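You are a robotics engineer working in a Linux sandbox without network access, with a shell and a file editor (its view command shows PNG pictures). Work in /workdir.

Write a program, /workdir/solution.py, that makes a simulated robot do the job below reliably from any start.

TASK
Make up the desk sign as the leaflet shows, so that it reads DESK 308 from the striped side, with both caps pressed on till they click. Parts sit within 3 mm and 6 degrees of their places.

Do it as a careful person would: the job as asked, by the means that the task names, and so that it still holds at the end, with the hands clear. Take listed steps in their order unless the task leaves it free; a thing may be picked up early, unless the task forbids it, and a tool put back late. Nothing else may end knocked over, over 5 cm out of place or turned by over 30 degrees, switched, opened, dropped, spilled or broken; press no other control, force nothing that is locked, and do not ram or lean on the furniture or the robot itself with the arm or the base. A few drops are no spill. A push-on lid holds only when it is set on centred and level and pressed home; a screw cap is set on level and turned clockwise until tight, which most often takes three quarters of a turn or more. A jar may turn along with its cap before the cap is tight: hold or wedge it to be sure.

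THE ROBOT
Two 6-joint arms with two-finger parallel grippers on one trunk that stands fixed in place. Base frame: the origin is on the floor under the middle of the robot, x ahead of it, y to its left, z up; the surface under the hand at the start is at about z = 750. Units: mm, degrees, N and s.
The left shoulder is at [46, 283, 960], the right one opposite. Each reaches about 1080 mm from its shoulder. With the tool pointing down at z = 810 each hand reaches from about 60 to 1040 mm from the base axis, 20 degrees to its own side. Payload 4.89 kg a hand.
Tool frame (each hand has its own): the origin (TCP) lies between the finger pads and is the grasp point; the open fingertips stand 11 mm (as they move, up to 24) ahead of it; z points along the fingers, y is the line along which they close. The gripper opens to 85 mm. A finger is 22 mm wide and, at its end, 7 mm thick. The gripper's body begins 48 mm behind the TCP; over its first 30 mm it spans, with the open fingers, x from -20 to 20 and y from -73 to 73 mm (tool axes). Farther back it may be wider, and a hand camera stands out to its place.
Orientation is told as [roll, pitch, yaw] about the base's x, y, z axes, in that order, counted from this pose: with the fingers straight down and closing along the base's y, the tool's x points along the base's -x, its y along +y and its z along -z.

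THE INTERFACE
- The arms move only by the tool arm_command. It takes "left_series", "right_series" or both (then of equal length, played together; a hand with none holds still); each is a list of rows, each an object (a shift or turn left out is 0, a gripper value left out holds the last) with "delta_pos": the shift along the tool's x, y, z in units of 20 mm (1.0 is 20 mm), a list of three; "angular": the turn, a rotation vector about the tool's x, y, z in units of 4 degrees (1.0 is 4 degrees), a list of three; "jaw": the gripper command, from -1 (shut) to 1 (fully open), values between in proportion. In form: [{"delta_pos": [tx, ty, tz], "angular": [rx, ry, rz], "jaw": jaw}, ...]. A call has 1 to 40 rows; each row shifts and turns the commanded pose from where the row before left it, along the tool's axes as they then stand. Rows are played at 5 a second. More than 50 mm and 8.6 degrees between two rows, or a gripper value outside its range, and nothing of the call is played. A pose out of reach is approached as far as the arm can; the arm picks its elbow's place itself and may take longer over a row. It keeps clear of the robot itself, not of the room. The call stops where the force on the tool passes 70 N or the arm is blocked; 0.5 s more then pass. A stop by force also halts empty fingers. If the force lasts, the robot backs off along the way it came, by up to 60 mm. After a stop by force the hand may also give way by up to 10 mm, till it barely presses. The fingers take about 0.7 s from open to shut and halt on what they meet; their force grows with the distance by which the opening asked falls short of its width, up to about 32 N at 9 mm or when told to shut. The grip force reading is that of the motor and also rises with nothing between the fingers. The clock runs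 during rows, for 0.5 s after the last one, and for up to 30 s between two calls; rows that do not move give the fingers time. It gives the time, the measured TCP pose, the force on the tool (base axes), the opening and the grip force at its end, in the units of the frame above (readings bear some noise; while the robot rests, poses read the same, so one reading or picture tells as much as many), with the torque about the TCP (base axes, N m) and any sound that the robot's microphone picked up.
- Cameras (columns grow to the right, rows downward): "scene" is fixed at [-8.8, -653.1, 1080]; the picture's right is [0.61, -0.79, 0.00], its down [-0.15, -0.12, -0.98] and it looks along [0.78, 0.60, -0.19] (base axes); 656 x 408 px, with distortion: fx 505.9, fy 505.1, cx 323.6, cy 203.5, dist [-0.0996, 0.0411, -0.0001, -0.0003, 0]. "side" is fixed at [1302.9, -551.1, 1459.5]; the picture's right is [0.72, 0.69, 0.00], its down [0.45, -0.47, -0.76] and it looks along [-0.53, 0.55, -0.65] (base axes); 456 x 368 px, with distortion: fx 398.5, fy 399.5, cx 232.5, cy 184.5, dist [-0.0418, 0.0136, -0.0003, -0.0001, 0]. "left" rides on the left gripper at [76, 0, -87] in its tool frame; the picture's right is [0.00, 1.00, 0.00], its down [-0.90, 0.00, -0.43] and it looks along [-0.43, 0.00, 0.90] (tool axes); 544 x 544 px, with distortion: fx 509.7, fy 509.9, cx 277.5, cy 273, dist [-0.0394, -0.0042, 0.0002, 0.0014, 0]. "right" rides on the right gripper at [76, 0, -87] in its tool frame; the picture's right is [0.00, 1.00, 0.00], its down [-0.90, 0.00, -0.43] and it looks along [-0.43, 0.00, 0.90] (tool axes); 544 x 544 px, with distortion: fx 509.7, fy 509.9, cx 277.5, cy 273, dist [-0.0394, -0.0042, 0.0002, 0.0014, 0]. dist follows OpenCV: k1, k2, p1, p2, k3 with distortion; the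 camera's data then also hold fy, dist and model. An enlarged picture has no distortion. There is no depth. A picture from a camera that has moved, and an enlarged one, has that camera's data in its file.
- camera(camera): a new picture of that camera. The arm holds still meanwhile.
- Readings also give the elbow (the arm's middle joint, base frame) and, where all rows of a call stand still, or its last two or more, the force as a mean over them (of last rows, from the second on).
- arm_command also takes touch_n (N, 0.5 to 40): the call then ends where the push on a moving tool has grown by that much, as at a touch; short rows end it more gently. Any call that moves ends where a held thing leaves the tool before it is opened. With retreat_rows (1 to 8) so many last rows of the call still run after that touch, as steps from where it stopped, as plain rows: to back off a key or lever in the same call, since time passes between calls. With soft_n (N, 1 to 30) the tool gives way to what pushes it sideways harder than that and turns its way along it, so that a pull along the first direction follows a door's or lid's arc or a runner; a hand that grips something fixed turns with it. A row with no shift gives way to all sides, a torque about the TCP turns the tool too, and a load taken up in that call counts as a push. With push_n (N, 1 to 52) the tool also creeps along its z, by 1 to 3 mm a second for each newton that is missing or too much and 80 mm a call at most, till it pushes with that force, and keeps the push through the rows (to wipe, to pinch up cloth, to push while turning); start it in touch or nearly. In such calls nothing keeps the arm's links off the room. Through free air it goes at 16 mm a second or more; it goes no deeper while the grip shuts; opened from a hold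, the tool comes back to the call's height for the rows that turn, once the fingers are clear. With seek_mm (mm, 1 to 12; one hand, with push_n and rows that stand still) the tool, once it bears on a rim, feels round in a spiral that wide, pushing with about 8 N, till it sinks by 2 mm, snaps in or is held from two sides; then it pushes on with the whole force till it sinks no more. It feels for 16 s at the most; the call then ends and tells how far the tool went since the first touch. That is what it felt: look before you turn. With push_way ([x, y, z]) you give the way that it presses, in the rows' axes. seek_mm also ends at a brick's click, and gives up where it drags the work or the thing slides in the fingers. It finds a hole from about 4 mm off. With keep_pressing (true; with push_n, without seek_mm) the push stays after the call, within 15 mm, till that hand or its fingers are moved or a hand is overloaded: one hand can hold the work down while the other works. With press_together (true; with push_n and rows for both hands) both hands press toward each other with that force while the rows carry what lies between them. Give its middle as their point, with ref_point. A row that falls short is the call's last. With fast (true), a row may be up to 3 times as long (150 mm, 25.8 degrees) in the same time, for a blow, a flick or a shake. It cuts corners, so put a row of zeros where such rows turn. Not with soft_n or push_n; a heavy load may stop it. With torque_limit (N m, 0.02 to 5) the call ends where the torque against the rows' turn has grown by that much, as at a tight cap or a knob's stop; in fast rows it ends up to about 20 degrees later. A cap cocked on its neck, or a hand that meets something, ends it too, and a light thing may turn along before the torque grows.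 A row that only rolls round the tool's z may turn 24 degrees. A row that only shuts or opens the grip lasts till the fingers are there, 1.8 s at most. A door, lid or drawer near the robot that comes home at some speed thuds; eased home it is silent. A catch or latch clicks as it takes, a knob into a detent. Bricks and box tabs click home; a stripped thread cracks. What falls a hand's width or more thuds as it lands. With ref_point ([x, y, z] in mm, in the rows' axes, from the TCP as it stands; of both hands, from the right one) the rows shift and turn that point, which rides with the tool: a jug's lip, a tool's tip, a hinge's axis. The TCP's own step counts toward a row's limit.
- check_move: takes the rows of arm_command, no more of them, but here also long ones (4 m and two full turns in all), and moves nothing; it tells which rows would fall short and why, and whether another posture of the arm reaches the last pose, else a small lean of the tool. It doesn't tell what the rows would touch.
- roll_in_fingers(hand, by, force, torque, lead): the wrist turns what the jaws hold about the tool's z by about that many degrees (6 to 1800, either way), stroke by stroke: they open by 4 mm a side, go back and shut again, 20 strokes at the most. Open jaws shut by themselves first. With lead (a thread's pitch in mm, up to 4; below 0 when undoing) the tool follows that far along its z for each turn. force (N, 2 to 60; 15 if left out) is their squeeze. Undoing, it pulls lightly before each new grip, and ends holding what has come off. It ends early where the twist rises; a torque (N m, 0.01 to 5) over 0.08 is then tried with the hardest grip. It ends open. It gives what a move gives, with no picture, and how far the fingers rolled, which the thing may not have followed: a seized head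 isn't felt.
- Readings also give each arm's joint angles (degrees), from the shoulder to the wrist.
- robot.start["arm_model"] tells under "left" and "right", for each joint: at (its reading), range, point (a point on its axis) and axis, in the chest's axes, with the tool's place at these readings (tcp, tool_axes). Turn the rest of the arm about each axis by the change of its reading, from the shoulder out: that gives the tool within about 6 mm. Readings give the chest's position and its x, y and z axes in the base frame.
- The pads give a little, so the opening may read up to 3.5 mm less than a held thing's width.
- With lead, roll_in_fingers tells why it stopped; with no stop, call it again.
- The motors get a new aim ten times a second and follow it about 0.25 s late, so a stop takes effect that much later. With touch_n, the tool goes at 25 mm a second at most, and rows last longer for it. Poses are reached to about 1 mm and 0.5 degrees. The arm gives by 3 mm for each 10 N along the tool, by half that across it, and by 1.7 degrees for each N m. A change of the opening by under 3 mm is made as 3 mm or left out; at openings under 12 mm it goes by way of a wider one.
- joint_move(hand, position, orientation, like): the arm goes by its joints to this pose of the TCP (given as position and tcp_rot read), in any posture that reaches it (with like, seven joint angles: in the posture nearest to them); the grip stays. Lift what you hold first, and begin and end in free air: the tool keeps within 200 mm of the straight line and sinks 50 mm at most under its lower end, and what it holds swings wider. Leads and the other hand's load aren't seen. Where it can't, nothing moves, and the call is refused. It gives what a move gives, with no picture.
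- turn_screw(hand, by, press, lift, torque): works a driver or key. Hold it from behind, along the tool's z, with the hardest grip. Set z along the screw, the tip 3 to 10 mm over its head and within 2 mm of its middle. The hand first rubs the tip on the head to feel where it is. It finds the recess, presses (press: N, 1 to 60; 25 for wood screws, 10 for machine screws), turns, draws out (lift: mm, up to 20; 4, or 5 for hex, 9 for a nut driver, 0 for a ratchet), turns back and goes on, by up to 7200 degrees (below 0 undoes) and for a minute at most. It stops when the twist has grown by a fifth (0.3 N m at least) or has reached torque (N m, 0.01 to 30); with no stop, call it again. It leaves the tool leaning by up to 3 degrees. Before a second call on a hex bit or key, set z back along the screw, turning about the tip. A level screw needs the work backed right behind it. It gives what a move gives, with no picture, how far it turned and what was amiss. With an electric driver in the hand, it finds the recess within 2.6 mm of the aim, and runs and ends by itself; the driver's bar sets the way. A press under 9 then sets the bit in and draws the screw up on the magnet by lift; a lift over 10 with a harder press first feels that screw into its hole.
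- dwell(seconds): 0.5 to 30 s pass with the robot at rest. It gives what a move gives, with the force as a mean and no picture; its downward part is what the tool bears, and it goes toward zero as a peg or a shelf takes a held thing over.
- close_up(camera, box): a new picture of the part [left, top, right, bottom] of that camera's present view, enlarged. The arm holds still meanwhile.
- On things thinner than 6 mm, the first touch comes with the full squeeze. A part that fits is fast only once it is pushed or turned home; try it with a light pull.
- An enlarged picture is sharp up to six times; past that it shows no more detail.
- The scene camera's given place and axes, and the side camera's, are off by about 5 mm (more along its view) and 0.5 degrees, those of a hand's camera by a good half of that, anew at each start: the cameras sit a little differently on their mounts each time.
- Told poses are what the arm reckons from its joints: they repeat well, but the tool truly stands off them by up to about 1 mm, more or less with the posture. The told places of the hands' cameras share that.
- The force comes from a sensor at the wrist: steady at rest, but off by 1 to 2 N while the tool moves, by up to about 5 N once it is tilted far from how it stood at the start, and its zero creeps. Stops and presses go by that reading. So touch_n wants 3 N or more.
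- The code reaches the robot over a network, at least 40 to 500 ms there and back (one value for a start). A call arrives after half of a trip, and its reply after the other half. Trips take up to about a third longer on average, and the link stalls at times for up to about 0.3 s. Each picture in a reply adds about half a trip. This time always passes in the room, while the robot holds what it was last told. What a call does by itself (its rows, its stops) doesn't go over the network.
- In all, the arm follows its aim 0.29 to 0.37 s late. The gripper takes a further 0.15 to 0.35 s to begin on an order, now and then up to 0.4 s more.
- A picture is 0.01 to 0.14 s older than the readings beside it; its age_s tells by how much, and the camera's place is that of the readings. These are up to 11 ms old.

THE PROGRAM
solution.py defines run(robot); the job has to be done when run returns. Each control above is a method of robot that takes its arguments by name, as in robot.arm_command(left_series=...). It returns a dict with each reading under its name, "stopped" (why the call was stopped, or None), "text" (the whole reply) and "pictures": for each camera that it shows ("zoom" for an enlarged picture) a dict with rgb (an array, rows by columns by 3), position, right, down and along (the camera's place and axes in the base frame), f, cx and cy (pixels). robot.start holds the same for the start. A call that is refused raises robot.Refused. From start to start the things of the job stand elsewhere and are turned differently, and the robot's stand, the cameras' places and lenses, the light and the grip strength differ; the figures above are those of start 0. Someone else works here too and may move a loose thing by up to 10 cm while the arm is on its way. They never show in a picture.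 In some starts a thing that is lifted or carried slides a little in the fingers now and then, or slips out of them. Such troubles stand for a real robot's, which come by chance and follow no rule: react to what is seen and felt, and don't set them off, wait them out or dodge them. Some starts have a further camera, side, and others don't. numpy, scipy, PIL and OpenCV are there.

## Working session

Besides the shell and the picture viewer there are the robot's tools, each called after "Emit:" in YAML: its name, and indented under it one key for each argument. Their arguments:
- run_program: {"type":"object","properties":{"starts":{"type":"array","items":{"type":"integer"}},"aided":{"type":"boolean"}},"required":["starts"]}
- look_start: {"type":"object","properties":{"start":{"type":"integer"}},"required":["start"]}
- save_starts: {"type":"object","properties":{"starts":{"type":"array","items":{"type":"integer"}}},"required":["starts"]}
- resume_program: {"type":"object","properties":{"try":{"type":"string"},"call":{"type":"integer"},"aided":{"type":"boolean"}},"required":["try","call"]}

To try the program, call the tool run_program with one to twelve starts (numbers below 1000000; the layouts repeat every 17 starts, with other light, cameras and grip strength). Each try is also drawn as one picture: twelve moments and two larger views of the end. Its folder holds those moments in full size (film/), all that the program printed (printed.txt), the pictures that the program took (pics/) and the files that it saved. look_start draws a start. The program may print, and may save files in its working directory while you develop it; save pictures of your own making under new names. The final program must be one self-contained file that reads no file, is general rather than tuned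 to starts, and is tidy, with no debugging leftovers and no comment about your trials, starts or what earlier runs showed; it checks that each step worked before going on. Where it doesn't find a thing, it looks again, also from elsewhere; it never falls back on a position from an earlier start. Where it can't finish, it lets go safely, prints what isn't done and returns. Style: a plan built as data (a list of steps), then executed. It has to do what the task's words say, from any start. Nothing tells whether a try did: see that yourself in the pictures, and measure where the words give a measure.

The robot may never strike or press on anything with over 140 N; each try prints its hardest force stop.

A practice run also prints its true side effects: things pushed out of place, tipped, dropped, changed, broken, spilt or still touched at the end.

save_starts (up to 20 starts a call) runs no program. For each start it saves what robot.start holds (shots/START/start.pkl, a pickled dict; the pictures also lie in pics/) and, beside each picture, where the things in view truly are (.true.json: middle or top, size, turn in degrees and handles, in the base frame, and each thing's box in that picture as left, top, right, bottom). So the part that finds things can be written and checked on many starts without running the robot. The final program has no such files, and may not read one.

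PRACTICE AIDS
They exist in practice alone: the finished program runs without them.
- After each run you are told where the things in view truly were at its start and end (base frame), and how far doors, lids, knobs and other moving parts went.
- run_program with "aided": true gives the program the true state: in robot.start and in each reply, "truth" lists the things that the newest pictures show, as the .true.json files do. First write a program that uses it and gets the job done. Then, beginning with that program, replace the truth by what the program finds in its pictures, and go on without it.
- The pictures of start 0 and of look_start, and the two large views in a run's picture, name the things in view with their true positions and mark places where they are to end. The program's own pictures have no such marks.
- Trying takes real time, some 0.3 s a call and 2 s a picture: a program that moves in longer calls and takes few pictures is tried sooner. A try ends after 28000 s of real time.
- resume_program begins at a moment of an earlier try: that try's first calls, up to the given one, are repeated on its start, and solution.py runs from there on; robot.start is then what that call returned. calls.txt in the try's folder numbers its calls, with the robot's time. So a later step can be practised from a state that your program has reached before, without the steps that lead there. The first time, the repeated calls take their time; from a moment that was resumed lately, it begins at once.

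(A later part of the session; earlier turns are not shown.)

```bash
cd /workdir && dev/nt 030 | cut -c1-220 | head -150; wc -l src/*.py
```

```text
== 100
66s survey stand was not seen clearly|363s set_down|END 704.9s undone 0|

== 101
END 607.9s undone 0|

== 102
539s insert cap slipped out of fingers|END 729.2s undone 0|

== 91
467s grasp rail did not come between fingers|END 821.5s undone 0|

== 92
END 552.6s undone 0|

== 93
END 587.1s undone 0|

== 94
END 713.2s undone 0|

== 95
503s grasp cap did not come between fingers|END 763.8s undone 0|

== 96
END 585.2s undone 0|

== 97
295s insert 0 tile slipped out of fingers|469s insert 8 tile slipped out of fingers|662s hand_over|750s grasp rail did not come between fingers|END 1088.0s undone 0|

== 98
358s set_down|END 641.3s undone 0|

== 99
END 598.0s undone 0|

  290 src/1_geometry.py
  245 src/2_vision.py
  342 src/3_finding.py
  290 src/4_motion.py
  178 src/5_planning.py
  479 src/6_job.py
 1824 total
```

```bash
cd /workdir && grep -n "TRUE sign stand" runs/030_start100/log.txt | head -20
```

```text
5:      TRUE sign stand (869.0, -198.0, 795.0) -173.0 0
59:      TRUE sign stand (815.0, -164.0, 795.0) -172.0 0
60:      TRUE sign stand (810.0, -161.0, 795.0) -172.0 0
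```

```bash
cd /workdir && sed -n 40,85p runs/030_start100/log.txt | cut -c1-220
```

```text
    #24 PIC right f496
    #25 t37.6 r n8   [640.3, -210.2, 1169.5] [0.0, 24.9, -0.2] F [1.2, 0.2, -0.5] w 85.1 0.1  
    #26 PIC right f496
    #27 t39.8 r n6   [519.5, -130.0, 1180.3] [0.1, -0.1, 0.1] F [0.3, -0.4, 0.3] w 85.1 0.0  
    #28 PIC right f496
    #29 t42.0 r n6   [599.8, -130.5, 1119.9] [-0.1, -29.8, 0.1] F [-0.4, -0.5, -0.1] w 85.1 0.0  
    #30 PIC right f496
   fit0 STAND [3, 5, 7, 9] [ 872.6 -201.   750. ][-172.8    0.     0. ] d [1.5 0.8 0. ] [0.  0.  1.2] sup 0.47 0.43 n 3094
   fit1 STAND [3, 5, 7, 9] [ 854.4 -179.5  750. ][6.4 0.  0. ] d [-4.2 -5.1  0. ] [0.  0.  0.4] sup 0.27 0.22 n 3030
   fit2 STAND [3, 5, 7, 9] [1012.7 -467.5  750. ][90.  0.  0.] d [ 0.5 -2.7  0. ] [0. 0. 0.] sup 0.28 0.11 n 1754
   fit3 STAND [3, 5, 7, 9] [1012.3 -320.1  750. ][90.1  0.   0. ] d [ 1.9 -2.3  0. ] [0.  0.  0.1] sup 0.28 0.10 n 2422
   fit4 STAND [3, 5, 7, 9] [1012.1 -298.3  750. ][90.3  0.   0. ] d [ 5.7 -2.1  0. ] [0.  0.  0.3] sup 0.26 0.12 n 2537
    #31 t51.2 r n18   [892.3, -168.3, 931.2] [0.1, -2.4, -120.2] F [0.0, -0.2, 0.0] w 85.1 0.1  
    #32 PIC right f510
    #33 t54.3 r n11   [780.3, -68.7, 959.7] [-0.3, -26.5, -54.7] F [-1.3, 1.8, 0.9] w 85.1 0.0  
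    #34 PIC right f633
    #35 t56.9 r n8   [802.4, -182.2, 1013.1] [0.2, -0.6, -15.0] F [0.6, 0.2, -0.2] w 85.1 0.0  
    #36 PIC right f606
    #37 t59.9 r n10   [808.6, -264.7, 903.8] [0.0, -26.6, 45.1] F [0.5, -1.3, -1.2] w 85.1 0.0  
      TRUE sign stand (815.0, -164.0, 795.0) -172.0 0
      TRUE sign stand (810.0, -161.0, 795.0) -172.0 0
    #38 PIC right f548
    #39 t62.4 r n8   [869.6, -233.8, 931.7] [0.3, -0.5, 85.2] F [0.4, -0.5, 0.2] w 85.1 0.0  
    #40 PIC right f496
    #41 t65.6 r n11   [916.6, -279.5, 1006.5] [-12.8, -1.5, 151.7] F [1.2, -0.7, -1.2] w 85.1 0.1  
    #42 PIC right f621
   fit5 STAND [32] [ 867.  -198.   753.3][-172.7    0.     0. ] d [ 5.2 -3.6  3.3] [0.  0.  0.1] sup 0.96 0.92 n 435
   fit6 STAND [34] [ 867.3 -199.5  753.3][-172.8    0.     0. ] d [ 5.  -2.1  3.3] [ 0.  0. -0.] sup 0.86 0.84 n 518
   fit7 STAND [36] [ 869.9 -200.8  753.3][-172.7    0.     0. ] d [ 2.7 -0.5  3.3] [0. 0. 0.] sup 0.91 0.76 n 517
   fit8 STAND [38] [ 891.4 -199.6  751.3][-171.6    0.     0. ] d [-18.9   1.    1.3] [0.  0.  1.2] sup 0.25 0.12 n 496
   fit9 STAND [40] [ 885.7 -195.4  750.6][-172.2    0.     0. ] d [-13.7  -3.8   0.6] [0.  0.  0.5] sup 0.13 0.09 n 460
   fit10 STAND [42] [ 854.2 -199.7  754.8][-177.1    0.     0. ] d [18.1 -3.6  4.8] [ 0.   0.  -4.3] sup 0.16 0.08 n 495
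NOTE TROUBLE in survey the stand was not seen clearly
PRINT the DESK tile in its slot: the stand was not seen clearly
>> unload
<< unload  cpu 0.0
>> survey
    #43 t72.9 r n28   [330.0, -482.5, 1130.5] [-0.1, -0.1, 0.1] F [0.9, -0.1, 0.0] w 85.1 0.0  
    #44 t76.9 l n16   [737.0, 160.7, 1099.1] [0.0, 0.1, 0.1] F [0.0, 0.2, 0.8] w 85.1 0.1  
    #45 PIC left f496
    #46 t79.7 l n9   [737.6, 441.3, 1098.8] [0.0, 0.1, -0.3] F [0.1, -0.1, 0.0] w 85.1 0.0  
    #47 PIC left f496
    #48 t81.8 l n6   [566.8, 440.4, 1119.5] [0.0, -30.0, 0.1] F [0.3, -0.1, -0.1] w 85.1 0.0  
    #49 PIC left f496
    #50 t84.0 l n6   [486.7, 440.6, 1179.7] [0.1, -0.2, 0.1] F [0.4, -0.1, -0.2] w 85.1 0.1  
    #51 PIC left f496
```

```bash
cd /workdir && cat src/1_geometry.py src/2_vision.py
```

```text
"""Makes up the desk sign: DESK 3 0 8 into the stand, the top rail over the pins, both caps pressed home.

Everything is found with the hand cameras, by fitting the parts' edges to the pictures. Lengths are
in mm, angles in degrees and forces in N; a pose is a 4 x 4 matrix. In a part's own axes x runs along
the text, z is up, and the printed or striped side faces -y.
"""
import functools
import itertools
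from collections import namedtuple
from dataclasses import dataclass, field

import cv2
import numpy as np
from scipy import ndimage
from scipy.optimize import least_squares
from scipy.spatial.transform import Rotation

# ---------------------------------------------------------------------------------------------------
# The plan
# ---------------------------------------------------------------------------------------------------

# The height of the desk, and how far the stand's two pins are from its middle.
DESK = 750.0
PIN = 110.0

# seat: the part's middle in the stand's axes; depth: how far it goes into its slot or onto its pin.
Step = namedtuple('Step', 'name part seat depth clicks')

PLAN = [
    Step('the DESK tile in its slot', 'DESK', (-58.2, 0, 44), 11, False),
    Step('the 3 tile in its slot', '3', (4.6, 0, 44), 11, False),
    Step('the 0 tile in its slot', '0', (43.4, 0, 44), 11, False),
    Step('the 8 tile in its slot', '8', (82.2, 0, 44), 11, False),
    Step('the top rail on the posts', 'rail', (0, 0, 75), 22, False),
    Step('the left cap pressed on', 'cap', (-PIN, 0, 89.75), 8, True),
    Step('the right cap pressed on', 'cap', (PIN, 0, 89.75), 8, True),
]


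class Trouble(Exception):
    """Something did not go as expected; the desk has to be looked over again."""


# A picture that shows too little can also upset the arithmetic; that is met in the same way.
TROUBLES = (Trouble, ValueError, IndexError, cv2.error)


# ---------------------------------------------------------------------------------------------------
# Geometry
# ---------------------------------------------------------------------------------------------------

X, Y, Z = np.eye(3)


def norm(vectors):
    return np.linalg.norm(vectors, axis=-1)


def unit(vectors):
    return vectors / np.maximum(norm(vectors), 1e-9)[..., None]


def frame(position=(0, 0, 0), turn=(0, 0, 0)):
    """A pose from a position and either a rotation vector or a rotation matrix."""
    pose = np.eye(4)
    pose[:3, :3] = turn if np.ndim(turn) == 2 else cv2.Rodrigues(np.radians(turn))[0]
    pose[:3, 3] = position
    return pose


def inverse(pose):
    return frame(-pose[:3, 3] @ pose[:3, :3], pose[:3, :3].T)


def apply(pose, points):
    return np.asarray(points) @ pose[:3, :3].T + pose[:3, 3]


def shifted(pose, shift):
    return frame(pose[:3, 3] + shift, pose[:3, :3])


def turned(pose, turn, about):
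    return frame(about, turn) @ shifted(pose, -np.asarray(about))


def turn_of(pose):
    return Rotation.from_matrix(pose[:3, :3]).as_rotvec(degrees=True)


def bearing(vector):
    return np.degrees(np.arctan2(vector[1], vector[0]))


Box = namedtuple('Box', 'pose half')


def box(corner, opposite):
    return Box(frame(np.add(corner, opposite) / 2), np.abs(np.subtract(opposite, corner)) / 2)


def placed(boxes, pose):
    return [Box(pose @ each.pose, each.half) for each in boxes]


def surface(solid, spacing):
    """A grid of points over the faces of a box, its corners included."""
    grid = np.array(list(itertools.product(
        *(np.linspace(-half, half, 2 + int(2 * half / spacing)) for half in solid.half))))
    return apply(solid.pose, grid[(np.abs(grid) >= solid.half - 1e-6).any(axis=1)])


def distances(points, boxes):
    """For each point, the distance to the nearest box (0 inside one)."""
    nearest = np.full(len(points), np.inf)
    for pose, half in boxes:
        outside = np.abs((points - pose[:3, 3]) @ pose[:3, :3]) - half
        nearest = np.minimum(nearest, norm(np.maximum(outside, 0)))
    return nearest


def near(boxes, point, reach):
    return [solid for solid in boxes if distances(point[None], [solid])[0] < reach]


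def hidden(points, eye, boxes, inset=0.0):
    """For each point, whether a box lies between it and the eye."""
    covered = np.zeros(len(points), bool)
    for pose, half in boxes:
        start = (points - pose[:3, 3]) @ pose[:3, :3]
        way = (eye - points) @ pose[:3, :3] + 1e-9
        near, far = (inset - half - start) / way, (half - inset - start) / way
        enter, leave = np.minimum(near, far).max(axis=1), np.maximum(near, far).min(axis=1)
        covered |= (enter < leave) & (leave > 0) & (enter < 1)
    return covered


# ---------------------------------------------------------------------------------------------------
# The shapes of the things
# ---------------------------------------------------------------------------------------------------

def line(start, end, spacing, dark=None):
    """Samples of an edge, as rows of: point, direction, way to its dark side (zero if not known)."""
    start, end = np.array(start, float), np.array(end, float)
    count = max(1, round(norm(end - start) / spacing))
    points = start + (np.arange(count)[:, None] + 0.5) / count * (end - start)
    inward = 0 * points if dark is None else unit(dark - points)
    return np.hstack([points, np.tile(unit(end - start), (count, 1)), inward])


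def loop(corners, dark=False):
    """Samples round a closed outline; short sides are sampled more densely than long ones."""
    corners = np.array(corners, float)
    return np.vstack([line(a, b, np.clip(norm(b - a) / 14, 0.9, 6), corners.mean(axis=0) if dark else None)
                      for a, b in zip(corners, np.roll(corners, 1, axis=0))])


def rectangle(x0, x1, y0, y1, z, dark=False):
    return loop([(x0, y0, z), (x1, y0, z), (x1, y1, z), (x0, y1, z)], dark)


def ring(middle, radius, count):
    angles = np.arange(count) * 2 * np.pi / count
    return middle + radius * np.stack([np.cos(angles), np.sin(angles), 0 * angles], axis=1)


def creases(solid, inset):
    """Samples of the twelve edges of a box."""
    x, y, z = solid.half - inset
    rows = [rectangle(-x, x, -y, y, level) for level in (-z, z)]
    rows += [line((a, b, -z), (a, b, z), z / 6) for a in (-x, x) for b in (-y, y)]
    return np.vstack(rows) + np.r_[solid.pose[:3, 3], np.zeros(6)]


@dataclass(eq=False)
class Shape:
    """A dark convex thing is known by the outline of its hull, any other by its marked edges."""
    boxes: list
    edges: np.ndarray = None
    hull: np.ndarray = None

    @property
    def half(self):
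        return self.boxes[0].half

    def outline(self, camera):
        """Edge samples as seen by a camera whose pose is given in the shape's axes."""
        if self.hull is None:
            return self.edges
        seen = apply(inverse(camera), self.hull)
        flat = 1000 * seen[:, :2] / np.maximum(seen[:, 2:], 1)
        return loop(self.hull[cv2.convexHull(flat.astype(np.float32), returnPoints=False)[:, 0]], dark=True)


def stand_shape():
    posts = [box((side * PIN - 8, -8, 12), (side * PIN + 8, 8, 68)) for side in (-1, 1)]
    pins = [box((side * PIN - 3, -3, 68), (side * PIN + 3, 3, 90)) for side in (-1, 1)]
    edges = [rectangle(-118, 118, -31, -23, 12.2, dark=True)] + [creases(post, 0.15) for post in posts]
    edges += [line((-102, y, 27), (102, y, 27), 8) for y in (-7.65, 7.65)]
    edges += [rectangle(a, b, -2.8, 2.8, 27) for a, b in ((-100.6, -15.8), (-13.8, 23), (25, 61.8), (63.8, 100.6))]
    return Shape([box((-128, -36, 0), (128, 36, 12)), box((-103, -8, 10), (103, 8, 27))] + posts + pins,
                 edges=np.vstack(edges))


def tile_shape(width):
    half = np.array([width / 2, 2.5, 28])
    corners = np.array(list(itertools.product((-1, 1), repeat=3)))
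    return Shape([box(-half, half)], hull=np.vstack([corners * (half - 0.55 * (1 - axis)) for axis in (X, Y, Z)]))


def rail_shape():
    bar = box((-118, -8, -7), (118, 8, 7))
    holes = [loop(ring((x, 0, z), 3.35, 20), dark=True) for x in (-PIN, PIN) for z in (-7, 7)]
    return Shape([bar], edges=np.vstack([creases(bar, 0.25)] + holes))


def cap_shape():
    profile = ((7.9, -7.75), (7.9, 5.2), (7.4, 6.4), (4.5, 7.4), (1, 7.75))
    return Shape([box((-7.8, -7.8, -7.75), (7.8, 7.8, 7.75))],
                 hull=np.vstack([ring(z * Z, radius, 40) for radius, z in profile]))


def block_shape(length):
    wood = box((-length / 2, -24, 0), (length / 2, 24, 18))
    return Shape([wood], edges=creases(wood, 0.3))


STAND, RAIL, CAP = stand_shape(), rail_shape(), cap_shape()
WORD_TILE, DIGIT_TILE = tile_shape(84), tile_shape(36)
TILES = (WORD_TILE, DIGIT_TILE)
STRIPE = box((-118, -31, 12), (118, -23, 12.4))
RAILED_STAND = Shape(STAND.boxes + placed(RAIL.boxes, frame(75 * Z)),
                     edges=np.vstack([STAND.edges, creases(placed(RAIL.boxes, frame(75 * Z))[0], 0.25)]))
BLOCK_SLOTS = {
    block_shape(210): ((-75, DIGIT_TILE), (0, WORD_TILE), (75, DIGIT_TILE)),
    block_shape(170): ((-55, DIGIT_TILE), (0, DIGIT_TILE), (55, DIGIT_TILE)),
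}


def shape_of(part):
    return {'DESK': WORD_TILE, 'rail': RAIL, 'cap': CAP}.get(part, DIGIT_TILE)


@dataclass(eq=False)
class Thing:
    """label: what it is or what it reads, if that is known; holder: boxes round the hand that has it."""
    shape: Shape
    pose: np.ndarray
    label: str = ''
    holder: list = field(default_factory=list)

    @property
    def name(self):
        return f'{self.label} tile'.strip() if self.shape in TILES else self.label

    @property
    def position(self):
        return self.pose[:3, 3]

    @property
    def corners(self):
        return np.vstack([surface(solid, 1000) for solid in solids([self])])


def solids(things):
    return [solid for thing in things for solid in placed(thing.shape.boxes, thing.pose)]


def fingertip(opening):
    """How far the fingertips stand ahead of the TCP."""
    return np.sqrt(57 ** 2 - (opening / 2 - 6) ** 2) - 33


def gripper_boxes(opening):
    """The gripper in its tool's axes, the two pads first."""
    gap, tip = opening / 2, fingertip(opening)
    finger = [(11, gap, gap + 7, tip - 37.5, tip), (8, gap + 7, gap + 13, tip - 40, tip - 6),
              (14, gap + 0.5, gap + 29, tip - 56, tip - 37), (19.5, min(gap + 1, 7), max(gap + 14, 20), -84, tip - 56),
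              (6, 20, max(63, gap + 32), -94, tip - 50)]
    return ([box((-x, side * y0, z0), (x, side * y1, z1)) for x, y0, y1, z0, z1 in finger for side in (-1, 1)]
            + [box((-20, -42, -100), (20, 42, -48)), box((-38, -38, -190), (38, 38, -100)),
               box((-55, -17, -122), (-30, 17, -84))])


CAMERA = frame((76, 0, -87), np.array([[0, 1, 0], [-0.9025, 0, -0.4307], [-0.4307, 0, 0.9025]]).T)
CAMERA_BOX = Box(CAMERA @ frame((0, 0, -14)), np.array([15, 14, 14]))

# Where chair, partition and divider may be.
ROOM = [box((0, -900, 0), (410, 900, DESK + 125)), box((1215, -900, 0), (1500, 900, DESK + 290)),
        box((480, -900, 0), (1500, -690, DESK + 225))]
# ---------------------------------------------------------------------------------------------------
# Pictures, and fitting shapes to them
# ---------------------------------------------------------------------------------------------------

# The cells into which the desk is divided.
CELL = 2.0
GRID = np.stack(np.meshgrid(np.arange(370, 1250, CELL), np.arange(-690, 690, CELL), [DESK], indexing='ij'), -1)[:, :, 0]


class View:
    """An undistorted picture. mount, the true camera in the told camera's axes, is shared with the hand."""

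    def __init__(self, picture, mount, blockers):
        axes = np.array([picture['right'], picture['down'], picture['along']]).T
        self.told = frame(picture['position'], Rotation.from_matrix(axes).as_matrix())
        self.mount, self.blockers = mount, blockers
        self.focal = picture['f']
        self.centre = np.array([picture['cx'], picture['cy']]) - 0.5
        self.rgb = np.ascontiguousarray(picture['rgb'], np.uint8)

    @property
    def camera(self):
        return self.told @ self.mount

    @property
    def eye(self):
        return self.camera[:3, 3]

    def scale(self, point):
        """Pixels to the mm at a point."""
        return self.focal / max((point - self.eye) @ self.camera[:3, 2], 30)

    def project(self, points, camera=None):
        seen = apply(inverse(self.camera if camera is None else camera), points)
        return seen[..., :2] / np.maximum(seen[..., 2:], 1) * self.focal + self.centre

    def ray(self, pixels):
        flat = (np.asarray(pixels) - self.centre) / self.focal
        return unit(flat @ self.camera[:3, :2].T + self.camera[:3, 2])

    def ground(self, pixels, height):
        """Where the pixels' rays meet the level plane so far above the desk."""
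        way = self.ray(pixels)
        return self.eye + way * (DESK + height - self.eye[2]) / np.minimum(way[..., 2:], -0.05)

    def beside(self, boxes, margin):
        """1 where the picture shows none of the boxes."""
        rows, columns = self.rgb.shape[:2]
        pixels = np.stack(np.meshgrid(np.arange(1.5, columns, 4), np.arange(1.5, rows, 4)), axis=-1)
        covered = hidden(self.eye + 2000 * self.ray(pixels).reshape(-1, 3), self.eye, boxes, -margin)
        return np.uint8(cv2.resize(np.float32(covered).reshape(pixels.shape[:2]), (columns, rows)) < 0.1)

    def clear(self):
        """1 where the picture shows something else than the gripper or its own rim."""
        return np.pad(self.beside(self.blockers, 1.2)[3:-3, 3:-3], 3)

    def desk_colour(self):
        return np.float32(np.percentile(cv2.GaussianBlur(self.rgb, (0, 0), 0.8)[self.clear > 0], 75, axis=0))

    @property
    def shades(self):
        """Red, green and blue as shares of the desk's."""
        return cv2.split(cv2.GaussianBlur(self.rgb / self.desk_colour, (0, 0), 0.8))

    def filled(self, mask):
        """A mask with print and glints filled in."""
        patches = ndimage.label(~mask)[0]
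        small = np.bincount(patches.ravel()) < 500 * self.scale(self.ground(self.centre, 20)) ** 2
        return (mask | small[patches]) * self.clear

    def darker(self, share):
        return self.filled(self.shades[0] < share)

    def dark(self):
        """1 where the picture is as dark as tiles and caps are."""
        return self.darker(0.52)

    def navy(self):
        """1 where the picture has the tiles' colour."""
        red, green, blue = (cv2.blur(shade, (3, 3)) + 0.03 for shade in self.shades)
        core = ndimage.binary_opening((blue > 0.6 * (red + green)) & (red < 0.75))
        return self.filled(ndimage.binary_dilation(core, iterations=3) & (red < 0.75))

    def rims(self):
        """For 16 directions, the pixels to the nearest edge at which something dark ends in that direction."""
        red = self.shades[0]
        shade = np.log(cv2.GaussianBlur(red, (0, 0), 0.8) + 0.1)
        right, down = (np.int16(1000 * cv2.Sobel(shade, cv2.CV_32F, *order)) for order in ((1, 0), (0, 1)))
        edges = (cv2.Canny(right, down, 160, 360, L2gradient=True) > 0) & (cv2.erode(red, np.ones((5, 5))) < 0.7)
        others = (~edges | (np.cos(np.arctan2(down, right) - angle) < 0.92) for angle in np.arange(16) * np.pi / 8)
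        return np.stack([np.float16(cv2.distanceTransform(np.uint8(each), cv2.DIST_L2, 3).clip(0, 999)) for each in others])

    def sees(self, points, boxes=()):
        return (self.value(self.clear, points) > 0) & ~hidden(points, self.eye, boxes, 0.45)

    def value(self, image, points):
        """An image's values at the pixels that show the points."""
        pixels = np.clip(np.rint(self.project(points)), 0, np.array(image.shape[1::-1]) - 1).astype(int)
        return image[pixels[..., 1], pixels[..., 0]]

    def sample(self, pixels):
        """The picture's colours at a two-dimensional array of pixels."""
        return np.float32(cv2.remap(self.rgb, np.float32(pixels), None, cv2.INTER_LINEAR, borderMode=cv2.BORDER_REPLICATE))

    def chart(self, image, height):
        """An image's values at the cells of the grid, raised by a height."""
        lens = np.array([[self.focal, 0, self.centre[0]], [0, self.focal, self.centre[1]], [0, 0, 1]])
        warp = lens @ self.camera[:3, :3].T @ np.c_[CELL * Y, CELL * X, GRID[0, 0] + height * Z - self.eye]
        return cv2.warpPerspective(np.float32(image), warp, GRID.shape[1::-1], flags=cv2.INTER_LINEAR | cv2.WARP_INVERSE_MAP)


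def nudged(pose, change):
    """The pose after a small shift and turn in its own axes."""
    return pose @ frame(change[:3], change[3:])


class Trace:
    """How strong an edge the picture has at each distance across a shape's visible edges."""

    STEP = 0.5
    FAINT = 0.018

    def __init__(self, view, shape, pose, reach, boxes):
        rows = shape.outline(inverse(pose) @ view.camera)
        own = placed(shape.boxes, pose) if shape.hull is None else []
        rows = rows[view.sees(apply(pose, rows[:, :3]), list(boxes) + own)]
        self.view, self.points = view, rows[:, :3]
        if not len(rows):
            return
        self.scale = view.scale(apply(pose, self.points.mean(axis=0)))
        self.pixels = view.project(apply(pose, self.points))
        along = unit(view.project(apply(pose, self.points + 0.1 * rows[:, 3:6])) - self.pixels)
        self.across = along[:, ::-1] * (1, -1)
        darker = np.sign(self.offsets(view.project(apply(pose, self.points + 0.1 * rows[:, 6:]))))
        self.slopes = np.stack([self.offsets(view.project(apply(nudged(pose, change), self.points))) / 0.1
                                for change in 0.1 * np.eye(6)], axis=1)

        self.middle = int((reach * self.scale + 5) / self.STEP)
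        steps = np.arange(-self.middle, self.middle + 1) * self.STEP
        lines = self.pixels[:, None] + steps[:, None] * self.across[:, None]
        profile = np.mean([view.sample(lines + side * along[:, None]) for side in (-1.5, -0.5, 0.5, 1.5)], axis=0)
        rise = ndimage.gaussian_filter1d(profile, 1.6, axis=1, order=1) / self.STEP
        rise /= profile.mean(axis=(1, 2), keepdims=True) + 40
        self.strength = np.sqrt((rise ** 2).mean(axis=2)) * (darker[:, None] * rise.sum(axis=2) <= 0)

    def offsets(self, pixels):
        return ((pixels - self.pixels) * self.across).sum(axis=1)

    def merit(self, changes, slack):
        """For each change of pose, how many samples come within slack (mm) of an edge."""
        clear = self.strength ** 2 / (self.strength ** 2 + (2.5 * self.FAINT) ** 2)
        width = 1 + 2 * int(slack * self.scale / self.STEP)
        clear = ndimage.uniform_filter1d(ndimage.maximum_filter1d(clear, width, axis=1), width, axis=1)
        index = np.rint(changes @ self.slopes.T / self.STEP + self.middle).astype(int)
        return clear[np.arange(len(clear)), np.clip(index, 0, 2 * self.middle)].sum(axis=1)

    def snap(self, slack):
        """Picks the edge that is strong and near for each sample; found is nan where there is none."""
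        low, mid, high = self.strength[:, :-2], self.strength[:, 1:-1], self.strength[:, 2:]
        place = np.arange(1 - self.middle, self.middle) + (low - high) / np.minimum(2 * (low - 2 * mid + high), -1e-9)
        away = place * self.STEP / max(slack * self.scale, 1.2)
        peaks = (mid > low) & (mid >= high) & (mid > self.FAINT) & (np.abs(away) < 2)
        best = np.arange(len(mid)), np.where(peaks, mid / (1 + away ** 2), 0).argmax(axis=1)
        self.found = np.where(peaks[best], place[best] * self.STEP, np.nan)
        return self

    def misses(self, pose, camera=None):
        """Pixels between the shape's edges at this pose and the edges found; nan where there is none."""
        return self.offsets(self.view.project(apply(pose, self.points), camera)) - self.found

    def hits(self, pose):
        return np.abs(self.misses(pose)) < max(0.9, 0.35 * self.scale)


def trace_all(views, shape, pose, reach, boxes):
    traces = [Trace(view, shape, pose, reach, boxes) for view in views]
    return [trace for trace in traces if len(trace.points) >= 8]


def solve(misses, spread):
    """The changes, each about as large as its spread, that bring the misses to zero, outliers aside."""
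    spread = np.array(spread, float)
    free = np.eye(len(spread))[spread > 0] * spread

    def residuals(values):
        off = np.nan_to_num(np.concatenate(misses(values @ free))) / 0.5
        return np.r_[np.sign(off) * np.sqrt(np.log1p(off ** 2)), 2 * values]

    def slopes(values):
        here = residuals(values)
        return np.stack([(residuals(values + step) - here) / 1e-4 for step in 1e-4 * np.eye(len(free))], axis=1)

    return least_squares(residuals, np.zeros(len(free)), slopes, max_nfev=30).x @ free


# support: the share of the visible edge samples that were found; weakest: the same for the worst-fixed direction.
Fit = namedtuple('Fit', 'pose support weakest samples traces', defaults=(0.0, 0.0, 0, ()))


def fit(shape, pose, views, spread, boxes=()):
    """Fits a shape to the views. spread: how far off the pose may be along and about its own axes."""
    spread = np.array(spread, float)
    lever = np.radians([norm(np.delete(shape.half, axis)) for axis in range(3)])
    doubt = max(spread[:3].max(), (spread[3:] * lever).max())
    random = np.random.default_rng(0)
    share = 1.0
    while share * doubt > 0.7:
        traces = trace_all(views, shape, pose, 2 * share * doubt, boxes)
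        if not traces:
            return Fit(pose)
        changes = random.uniform(-share, share, (2500, 6)) * spread
        for scatter in (share / 5, share / 10, 0):
            best = changes[sum(trace.merit(changes, share * doubt / 9) for trace in traces).argsort()[-50:]]
            changes = random.normal(best.repeat(20, axis=0), scatter * spread).clip(-share * spread, share * spread)
        pose = nudged(pose, best[-1])
        share /= 3
    for slack in (0.6, 0.3):
        traces = [trace.snap(slack) for trace in trace_all(views, shape, pose, 2 * slack, boxes)]
        if not traces:
            return Fit(pose)
        pose = nudged(pose, solve(lambda change: [trace.misses(nudged(pose, change)) for trace in traces], spread))
    hits = np.concatenate([trace.hits(pose) for trace in traces])
    weight = unit(np.vstack([trace.slopes[:, :3] for trace in traces]))[:, spread[:3] >= 1] ** 2
    weakest = (hits @ weight / (weight.sum(axis=0) + 0.5)).min(initial=1.0)
    return Fit(pose, hits.mean(), weakest, len(hits), traces)


def calibrate(fits, mount):
    """Corrects a camera's mount so that fits of one level thing from several sides agree; gives its pose."""
    traces = [each.traces[0] for each in fits]
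    pose = frame(np.r_[fits[0].pose[:2, 3], DESK], bearing(fits[0].pose[:3, 0]) * Z)

    def misses(change):
        return [trace.misses(nudged(pose, change[:6]), trace.view.told @ nudged(mount, change[6:])) for trace in traces]

    spread = np.array([20, 20, 0.3, 0, 0, 5, 4, 4, 6, 0.4, 0.4, 0.4])
    rough = solve(lambda change: [each / 12 for each in misses(change)], spread)
    change = rough + solve(lambda change: misses(rough + change), spread / 4)
    mount[:] = nudged(mount, change[6:])
    return nudged(pose, change[:6])
```

```bash
cd /workdir && cat src/3_finding.py
```

```text
# ---------------------------------------------------------------------------------------------------
# Finding the things
# ---------------------------------------------------------------------------------------------------

# The tiles' print, 2 mm to a character; its middle lies 4 mm above the tile's.
PRINT = """
    ...#####...  ...#####...  ...#####...  .#########.  ...#####...  ............................
    ..#######..  ..#######..  .########..  .#########.  ..#######..  ............................
    .#########.  .#########.  .#########.  .#########.  .#########.  ............................
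    .###...###.  .###...###.  .###...###.  .###.......  .###...###.  ............................
    .......###.  ####...####  .###...###.  .###.......  .###.......  .#####...####..####..##..##.
    ......###..  ###.....###  .####.####.  .########..  .###.###...  .######..##...##.###.##.##..
    ....####...  ###.....###  ..#######..  .#########.  .#########.  .#...##..#....###....##.##..
    ....#####..  ###.....###  .#########.  .####..###.  .#########.  .#....#..####..####..####...
    ......####.  ###.....###  .###...###.  .......####  .###...###.  .#...##..##......###.####...
    .......###.  ####...####  .###...###.  .......####  .###...###.  .##..##..#....##..##.##.##..
    .###...###.  .###...###.  .###...###.  .###...###.  .###...###.  .#####...####..####..##..##.
    .#########.  .#########.  .#########.  .#########.  .#########.  .###.....####...##....#...#.
    ..#######..  ..#######..  .########..  ..#######..  ..#######..  ............................
    ...#####...  ...#####...  ...#####...  ...#####...  ...#####...  ............................
"""
GLYPHS = {label: np.float32([[mark == '#' for mark in row] for row in rows]) for label, rows in
          zip(('3', '0', '8', '5', '6', 'DESK'), zip(*(row.split() for row in PRINT.strip().splitlines())))}


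def raised_print(views):
    """Points above the desk at which print is matched between two views."""
    sift = cv2.SIFT_create(contrastThreshold=0.02)
    features = [(view, *sift.detectAndCompute(np.uint8(view.rgb.mean(axis=2)), view.clear)) for view in views]
    points = []
    for (a, keys_a, marks_a), (b, keys_b, marks_b) in itertools.combinations(features, 2):
        if min(len(keys_a), len(keys_b)) < 2 or norm(a.eye - b.eye) < 150:
            continue
        for match, second in cv2.BFMatcher().knnMatch(marks_a, marks_b, k=2):
            if match.distance < 0.75 * second.distance:
                rays = np.c_[a.ray(keys_a[match.queryIdx].pt), -b.ray(keys_b[match.trainIdx].pt)]
                ranges = np.linalg.lstsq(rays, b.eye - a.eye, rcond=None)[0]
                point = a.eye + ranges[0] * rays[:, 0]
                if norm(rays @ ranges + a.eye - b.eye) < 10 and 150 < ranges[0] < 1100 and 20 < point[2] - DESK < 280:
                    points.append(point)
    return np.array(points)


def densest(values, width):
    """For each value, whether it is among the most that lie within that width of one another."""
    ordered = np.sort(values)
    first = ordered[(np.searchsorted(ordered, ordered + width) - np.arange(len(values))).argmax()]
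    return (values >= first) & (values < first + width)


def find_leaflet(points):
    """The leaflet as a leaning slab through points of its print; a list of one or none."""
    if len(points) < 100:
        return []
    faces = []
    for heading in range(0, 360, 2):
        axes = (frame(turn=heading * Z) @ frame(turn=-25 * X))[:3, :3]
        face = points[densest(points @ axes[:, 0], 390)] @ axes
        faces.append((face[densest(face[:, 1], 12)], axes))
    face, axes = max(faces, key=lambda each: len(each[0]))
    depth, (left, right) = face[:, 1].mean(), np.percentile(face[:, 0], (1, 99))
    middle = axes @ ((left + right) / 2, depth, (DESK + 133 - depth * axes[2, 1]) / axes[2, 2])
    half = np.clip(420 - (right - left) / 2, 215, 270)
    return [Thing(Shape([box((-half, -6, -150), (half, 150, 152))]), frame(middle, axes), 'leaflet')]


def edge_chart(views, height):
    """For eight directions, how well the views agree on an edge over each cell of the desk, at a height."""
    total, count = np.zeros((8, *GRID.shape[:2]), np.float32), 0.5
    for view in views:
        valid = cv2.erode(np.floor(view.chart(view.clear, height)), np.ones((5, 5)))
        shade = cv2.GaussianBlur(np.log(view.chart(view.rgb.mean(axis=2), height) + 20), (0, 0), 0.6)
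        size, angle = cv2.cartToPolar(*np.gradient(shade))
        size = valid * size ** 2 / (size ** 2 + 0.04 ** 2)
        for index, layer in enumerate(total):
            agreement = np.maximum(-np.cos(2 * angle - np.float32(index * np.pi / 4)), 0)
            layer += cv2.dilate(size * agreement ** 2, None)
        count = count + valid
    return np.uint16(100 * total / count)


def likely_poses(shape, views, boxes, lift=0.0):
    """Poses at which the level edges of a shape match the views, best first, none of them within a box."""
    rows = shape.edges[(np.abs(shape.edges[:, 5]) < 0.1) & (shape.edges[:, 2] > 1)]
    rows = rows[::max(1, len(rows) // 100)]
    heights = np.rint(rows[:, 2] + lift)
    rim = int(norm(rows[:, :2]).max() / CELL) + 2
    charts = {height: np.pad(edge_chart(views, height), ((0, 0), (rim, rim), (rim, rim))) for height in set(heights)}
    size = GRID.shape[:2]
    best, headings = np.zeros(size, np.uint16), np.zeros(size)
    for heading in np.arange(0, 360 if shape is STAND else 180, 2.0):
        pose = frame(turn=heading * Z)
        cells = np.rint(apply(pose, rows[:, :3])[:, :2] / CELL).astype(int) + rim
        directions = np.rint(bearing(apply(pose, rows[:, 3:6]).T) / 22.5).astype(int) % 8
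        score = np.zeros(size, np.uint16)
        for height, direction, (row, column) in zip(heights, directions, cells):
            score += charts[height][direction, row:row + size[0], column:column + size[1]]
        headings[score > best] = heading
        best = np.maximum(best, score)
    peaks = np.argwhere((best == ndimage.maximum_filter(best, 15)) & (best > 0.5 * best.max()))
    peaks = [tuple(peak) for peak in peaks[distances(GRID[tuple(peaks.T)] + (lift + 3) * Z, boxes) > 0]]
    return [frame(GRID[peak] + lift * Z, headings[peak] * Z) for peak in sorted(peaks, key=best.item)[:-6:-1]]


def level_spread(pose, shift, turn):
    """The freedom of a thing that stays on what it lies on."""
    up = np.arange(3) == np.abs(pose[2, :3]).argmax()
    return np.r_[shift * ~up, turn * up]


def darkness(points, views, masks, boxes):
    """For each point, the share of the views of it whose masks mark it dark, and the number of those views."""
    seen = np.array([view.sees(points, boxes) for view in views])
    dark = np.array([view.value(mask, points) for view, mask in zip(views, masks)])
    return (dark * seen).sum(axis=0) / np.maximum(seen.sum(axis=0), 1), seen.sum(axis=0)


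def is_wood(thing, views):
    points = surface(solids([thing])[0], 8)
    colours = np.vstack([view.value(view.rgb, points[view.sees(points)]) / np.percentile(view.rgb, 70, axis=(0, 1))
                         for view in views])
    return np.mean(colours[:, 0] > 1.35 * colours[:, 2]) > 0.35


def find_blocks(views, known):
    """The slotted blocks, and the tiles that stand in them."""
    boxes, things = solids(known), []
    fits = [(shape, fit(shape, pose, views, (4, 4, 0, 0, 0, 2), boxes)) for shape in BLOCK_SLOTS
            for pose in likely_poses(shape, views, boxes) if is_wood(Thing(shape, pose), views)]
    for shape, found in sorted(fits, key=lambda each: -each[1].support - each[1].weakest):
        block = Thing(shape, found.pose, 'block')
        if any(thing.shape is shape or norm(thing.position - block.position) < 45 for thing in things):
            continue
        things.append(block)
        for x, tile_shape in BLOCK_SLOTS[shape]:
            tile = Thing(tile_shape, block.pose @ frame((x, 0, 34)))
            face = surface(Box(tile.pose @ frame(10 * Z), tile_shape.half - (3, 2.5, 13)), 5)
            if darkness(face, views, [view.dark for view in views], boxes)[0].mean() > 0.5:
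                read_tile(tile, views, boxes)
                things.append(tile)
    return things


def find_rail(views, known):
    """The rail, upright or on its side, on the desk or lying across something; a list of one or none."""
    boxes, fits = solids(known), []
    for lift, rise, tilt in ((7.5, 0.5, 0), (19, 10, 9), (36, 12, 18), (76, 10, 9), (91, 8, 6)):
        for pose, roll in itertools.product(likely_poses(RAIL, views, ROOM + boxes, lift), (0, 90)):
            spread = (12, rise, 15, 0, 5, tilt) if roll else (12, 15, rise, 0, tilt, 5)
            found = fit(RAIL, pose @ frame(turn=roll * X), views, spread, boxes)
            outside = (distances(apply(found.pose, np.outer(np.linspace(-115, 115, 24), X)), boxes) > 0.5).all()
            if outside and found.support > 0.4 and found.weakest > 0.3:
                fits.append(found)
        if any(each.weakest > 0.52 for each in fits):
            break
    return [Thing(RAIL, each.pose, 'rail') for each in sorted(fits, key=lambda each: each.weakest)[-1:]]


def find_spots(views, masks, known, alike_boxes, agreement):
    """What the masks mark besides the known things that look alike: upright caps as such, all else as spots."""
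    boxes = solids(known)
    strange = [cv2.morphologyEx(mask * view.beside(alike_boxes, 2), cv2.MORPH_OPEN, np.ones((4, 4)))
               for view, mask in zip(views, masks)]
    heights = np.arange(4, 100, 5)
    solid = np.zeros((len(heights), *GRID.shape[:2]), bool)
    for layer, height in zip(solid, heights):
        patches = ndimage.label(sum(view.chart(mask, height) for view, mask in zip(views, strange)) > 1.4)[0]
        chosen = (np.bincount(patches.ravel()) < 6000)[patches]
        share, count = darkness(GRID[chosen] + height * Z, views, masks, boxes)
        layer[chosen] = (share > agreement) & (count >= 2) & (distances(GRID[chosen] + height * Z, boxes) > 2)
    groups = ndimage.label(ndimage.binary_dilation(solid, np.ones((1, 3, 3))), np.ones((3, 3, 3)))[0][solid]
    levels, rows, columns = np.nonzero(solid)
    cells, things = GRID[rows, columns] + np.outer(heights[levels], Z), []
    for points in sorted((cells[groups == index] for index in set(groups)), key=len, reverse=True):
        low, high, middle = points.min(axis=0) - 3, points.max(axis=0) + 3, points.mean(axis=0)
        borne = np.minimum(distances(points, boxes), points[:, 2] - DESK).min() < 8
        if len(points) < 50 or not borne or (high - low).max() > 140:
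            continue
        foot = points[points[:, 2] < low[2] + 9].mean(axis=0)
        cap = fit(CAP, frame(np.r_[foot[:2], DESK + CAP.half[2]]), views, (4, 4, 0, 0, 0, 0), boxes)
        if cap.weakest > 0.5 and (high - low).max() < 45:
            things.append(Thing(CAP, cap.pose, 'cap'))
        else:
            things.append(Thing(Shape([box(low - middle, high - middle)]), frame(middle), 'spot'))
    return things


def find_strays(views, stand, known):
    """Caps and fallen tiles: first what is navy, then what is very dark, then what is fairly dark."""
    things = []
    for masks, alike_boxes, agreement in (([view.navy for view in views], [STRIPE], 0.7),
                                          ([view.darker(0.47) for view in views], [], 0.78),
                                          ([view.darker(0.62) for view in views], STAND.boxes, 0.65)):
        alike_boxes = placed(alike_boxes, stand.pose) + solids(each for each in known + things if each.shape.edges is None)
        things += find_spots(views, masks, known + things, alike_boxes, agreement)
    return things


def read_tile(tile, views, boxes):
    """Reads a tile's print and turns its axes to match; the label is left empty if no print is seen."""
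    readings = [(0.5, '', tile.pose)]
    for view, turn, (label, glyph) in itertools.product(views, (0 * X, 180 * X, 180 * Y, 180 * Z), GLYPHS.items()):
        pose = tile.pose @ frame(turn=turn)
        facing = -pose[:3, 1] @ unit(view.eye - tile.position)
        if shape_of(label) is not tile.shape or facing < 0.3:
            continue
        model = cv2.GaussianBlur(np.pad(np.kron(glyph, np.ones((2, 2), np.float32)), 2), (0, 0), 0.9)
        down, across = np.indices(np.add(model.shape, 6))
        points = apply(pose, np.stack([across - across.mean(), 0 * down - 2.5, 4 + down.mean() - down], axis=-1))
        if view.sees(points[::4, ::4].reshape(-1, 3), boxes).mean() > 0.85:
            face = view.sample(view.project(points))[..., 1]
            readings.append((cv2.matchTemplate(face, model, cv2.TM_CCOEFF_NORMED).max(), label, pose))
    _, tile.label, tile.pose = max(readings, key=lambda reading: reading[0])


def read_cap(cap, views, boxes):
    """Turns a cap's axes over if the black of its hole shows at the top, or fails to show at the bottom."""
    ends = [(view, end) for view in views for end in (-1, 1) if view.sees(cap.position[None], boxes)[0]]
    if ends:
        view, end = max(ends, key=lambda each: each[1] * cap.pose[:3, 2] @ unit(each[0].eye - cap.position))
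        face = np.vstack([ring(7 * end * Z, radius, 8 * radius) for radius in range(1, 6)])
        black, grey = np.percentile(view.value(view.shades[1], apply(cap.pose, face)), (10, 65))
        if (black < 0.38 * grey) == (end > 0):
            cap.pose = fit(CAP, cap.pose @ frame(-Z, 180 * X), views, (1, 1, 2, 2, 2, 0), boxes).pose


def read_rail(rail, views, boxes):
    """Turns a rail's axes over if the dark line of its groove shows at the top, or fails to show at the bottom."""
    along, across = np.meshgrid(np.arange(-90, 91, 4.0), np.arange(-6, 6.1, 0.5))
    upright = 0
    for view, end in itertools.product(views, (-1, 1)):
        points = apply(rail.pose, np.stack([along, across, 0 * along + 7 * end], axis=-1))
        seen = view.sees(points[12], boxes)
        if seen.sum() > 10 and end * rail.pose[:3, 2] @ unit(view.eye - rail.position) > 0.3:
            profile = np.median(view.value(view.shades[1], points[:, seen]), axis=1)
            middle = np.abs(across[:, 0]) < 3.8
            upright += end * (profile[middle].min() / np.median(profile[~middle]) - 0.78)
    if upright < 0:
        rail.pose = rail.pose @ frame(turn=180 * X)


def may_be_tile(shape, pose, views, boxes):
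    """Whether a tile at this pose would be mostly outside the boxes, where the views show some navy."""
    faces = surface(Box(pose, 0.85 * shape.half), 6)
    share, count = darkness(faces, views, [view.navy for view in views], boxes)
    return share @ count > 0.17 * count.sum() and np.mean(distances(faces, boxes) == 0) < 0.33


def tile_poses(middle, views, boxes):
    """A few (shape, pose) near a point at which a tile's outline follows the edges in all views."""
    cells = middle + 3 * (np.indices((61, 61, 61)).reshape(3, -1).T - 30)
    seen = [view.sees(cells, boxes) for view in views]
    dark, count = darkness(cells, views, [view.darker(0.72) for view in views], boxes)
    unlikely = np.where(count > 0, 1 - dark, 0.5) + (cells[:, 2] < DESK - 2) + (distances(cells, boxes) == 0)
    shares = np.linspace(0.1, 0.9, 4)[:, None, None, None]

    def cell(points):
        return np.clip(np.rint((points - middle) / 3).astype(int) + 30, 0, 60) @ (61 * 61, 61, 1)

    def misfit(shape, turns, places, reach):
        corners = (shape.half * [(1, 0, 1), (1, 0, -1), (-1, 0, -1), (-1, 0, 1)]) @ turns.transpose(0, 2, 1)
        cost = unlikely[cell(places[:, None] + 0.8 * shares * corners)].mean(axis=(0, 2)) / 2
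        corners = corners + places[:, None]
        rim = cell(corners + shares * (np.roll(corners, 1, axis=1) - corners))
        for view, visible in zip(views, seen):
            pixels = view.project(corners)
            sides = np.roll(pixels, 1, axis=1) - pixels
            out = unit(sides)[..., ::-1] * (1, -1)
            out *= np.sign((out * (pixels - pixels.mean(axis=1, keepdims=True))).sum(axis=2, keepdims=True))
            thick = np.abs((out * (view.project(corners + 2.3 * turns[:, None, :, 1]) - pixels)).sum(axis=2, keepdims=True))
            spots = np.clip(pixels + thick * out + shares * sides + 0.5, 0, len(view.rgb) - 1).astype(int)
            way = np.rint(np.arctan2(out[..., 1], out[..., 0]) * 8 / np.pi).astype(int) % 16
            off = np.minimum(view.rims[way, spots[..., 1], spots[..., 0]] / (reach * view.scale(middle)), 1)
            cost += np.where(visible[rim], off, 0.65).mean(axis=(0, 2)) / len(views)
        return cost

    random, found = np.random.default_rng(0), []
    for shape in TILES:
        turns, places = Rotation.random(60000, random).as_matrix(), random.normal(middle - 8 * Z, (11, 11, 17), (60000, 3))
        batches = zip(np.split(turns, 10), np.split(places, 10))
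        kept = np.concatenate([misfit(shape, *batch, 14) for batch in batches]).argsort()[:500]
        for reach in np.geomspace(14, 2, 16):
            size = (24 * len(kept), 3)
            turns = Rotation.from_rotvec(random.normal(0, reach / 90, size)).as_matrix() @ turns[kept].repeat(24, axis=0)
            places = random.normal(places[kept].repeat(24, axis=0), reach / 5)
            costs = misfit(shape, turns, places, reach).reshape(-1, 24)
            kept = (24 * np.arange(len(costs)) + costs.argmin(axis=1))[costs.min(axis=1).argsort()[:int(0.8 * len(costs))]]
        found += [(shape, frame(places[index], turns[index])) for index in kept[:2]]
    return [each for each in found if may_be_tile(*each, views, boxes)]


def cap_poses(middle, boxes):
    """(shape, pose) for the ways in which a cap can rest at a place, on the desk or on what is below it."""
    column = np.linspace(middle, np.r_[middle[:2], DESK], 100)
    place = np.r_[middle[:2], column[distances(column, boxes) == 0, 2].max(initial=DESK) + CAP.half[2]]
    headings = {0: [0], 30: range(0, 360, 45), 60: range(0, 360, 24), 90: range(0, 180, 20)}
    return [(CAP, frame(place, heading * Z) @ frame(turn=tilt * Y)) for tilt in headings for heading in headings[tilt]]


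def rested(shape, pose):
    """The pose made exactly level where it nearly is, and then set on the desk or a block's slot if it is near."""
    if shape is CAP and abs(pose[2, 2]) < 0.98:
        pose = pose @ frame(turn=bearing(pose[2, :3]) * Z)
    axis = np.abs(pose[2, :3]).argmax()
    lean = np.degrees(np.cross(pose[:3, axis] * np.sign(pose[2, axis]), Z))
    if norm(lean) > {CAP: 12, RAIL: 1.5}.get(shape, 4):
        return pose
    pose = turned(pose, lean, pose[:3, 3])
    gap = pose[2, 3] - shape.half[axis] - DESK
    drop = min(gap, gap - 6, key=abs)
    return shifted(pose, -drop * Z) if abs(drop) < 2.5 else pose


def identify(thing, views, boxes):
    """Settles what a thing is and how it lies, from close views of it; tells whether that worked."""
    boxes = near(boxes, thing.position, 160)
    spreads = {RAIL: (6, 6, 6, 2, 2, 2), CAP: (3, 3, 3, 8, 8, 0)}

    def guesses():
        if thing.shape in (RAIL, CAP, *TILES):
            yield [(thing.shape, thing.pose @ frame(turn=roll * X)) for roll in ((0, 90) if thing.shape is RAIL else (0,))]
        if thing.shape is not RAIL:
            yield cap_poses(thing.position, boxes) + tile_poses(thing.position, views, boxes)

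    for group in guesses():
        fits = [(shape, fit(shape, pose, views, spreads.get(shape, (3, 3, 2, 3, 3, 3)), boxes)) for shape, pose in group]
        fits = [(shape, each) for shape, each in fits
                if each.support > (0.7 if shape is CAP else 0.5) and each.weakest > 0.35 and each.samples > 22 * len(views)]
        if fits:
            shape, best = max(fits, key=lambda each: (each[1].support - 0.45) * each[1].samples + 40 * each[1].weakest)
            thing.shape, thing.pose, thing.label = shape, best.pose, {RAIL: 'rail', CAP: 'cap'}.get(shape, '')
            {RAIL: read_rail, CAP: read_cap}.get(shape, read_tile)(thing, views, boxes)
            thing.pose = rested(shape, thing.pose)
            return True
    return False


def free_radius(views):
    """For each cell, how far round it the views show nothing but bare desk."""
    bright = sum(view.chart(view.clear - view.dark, 0) for view in views)
    seen = sum(view.chart(view.clear, 0) for view in views)
    return CELL * ndimage.distance_transform_edt(np.pad(bright > 0.7 * seen + 0.1, 1))[1:-1, 1:-1]
```

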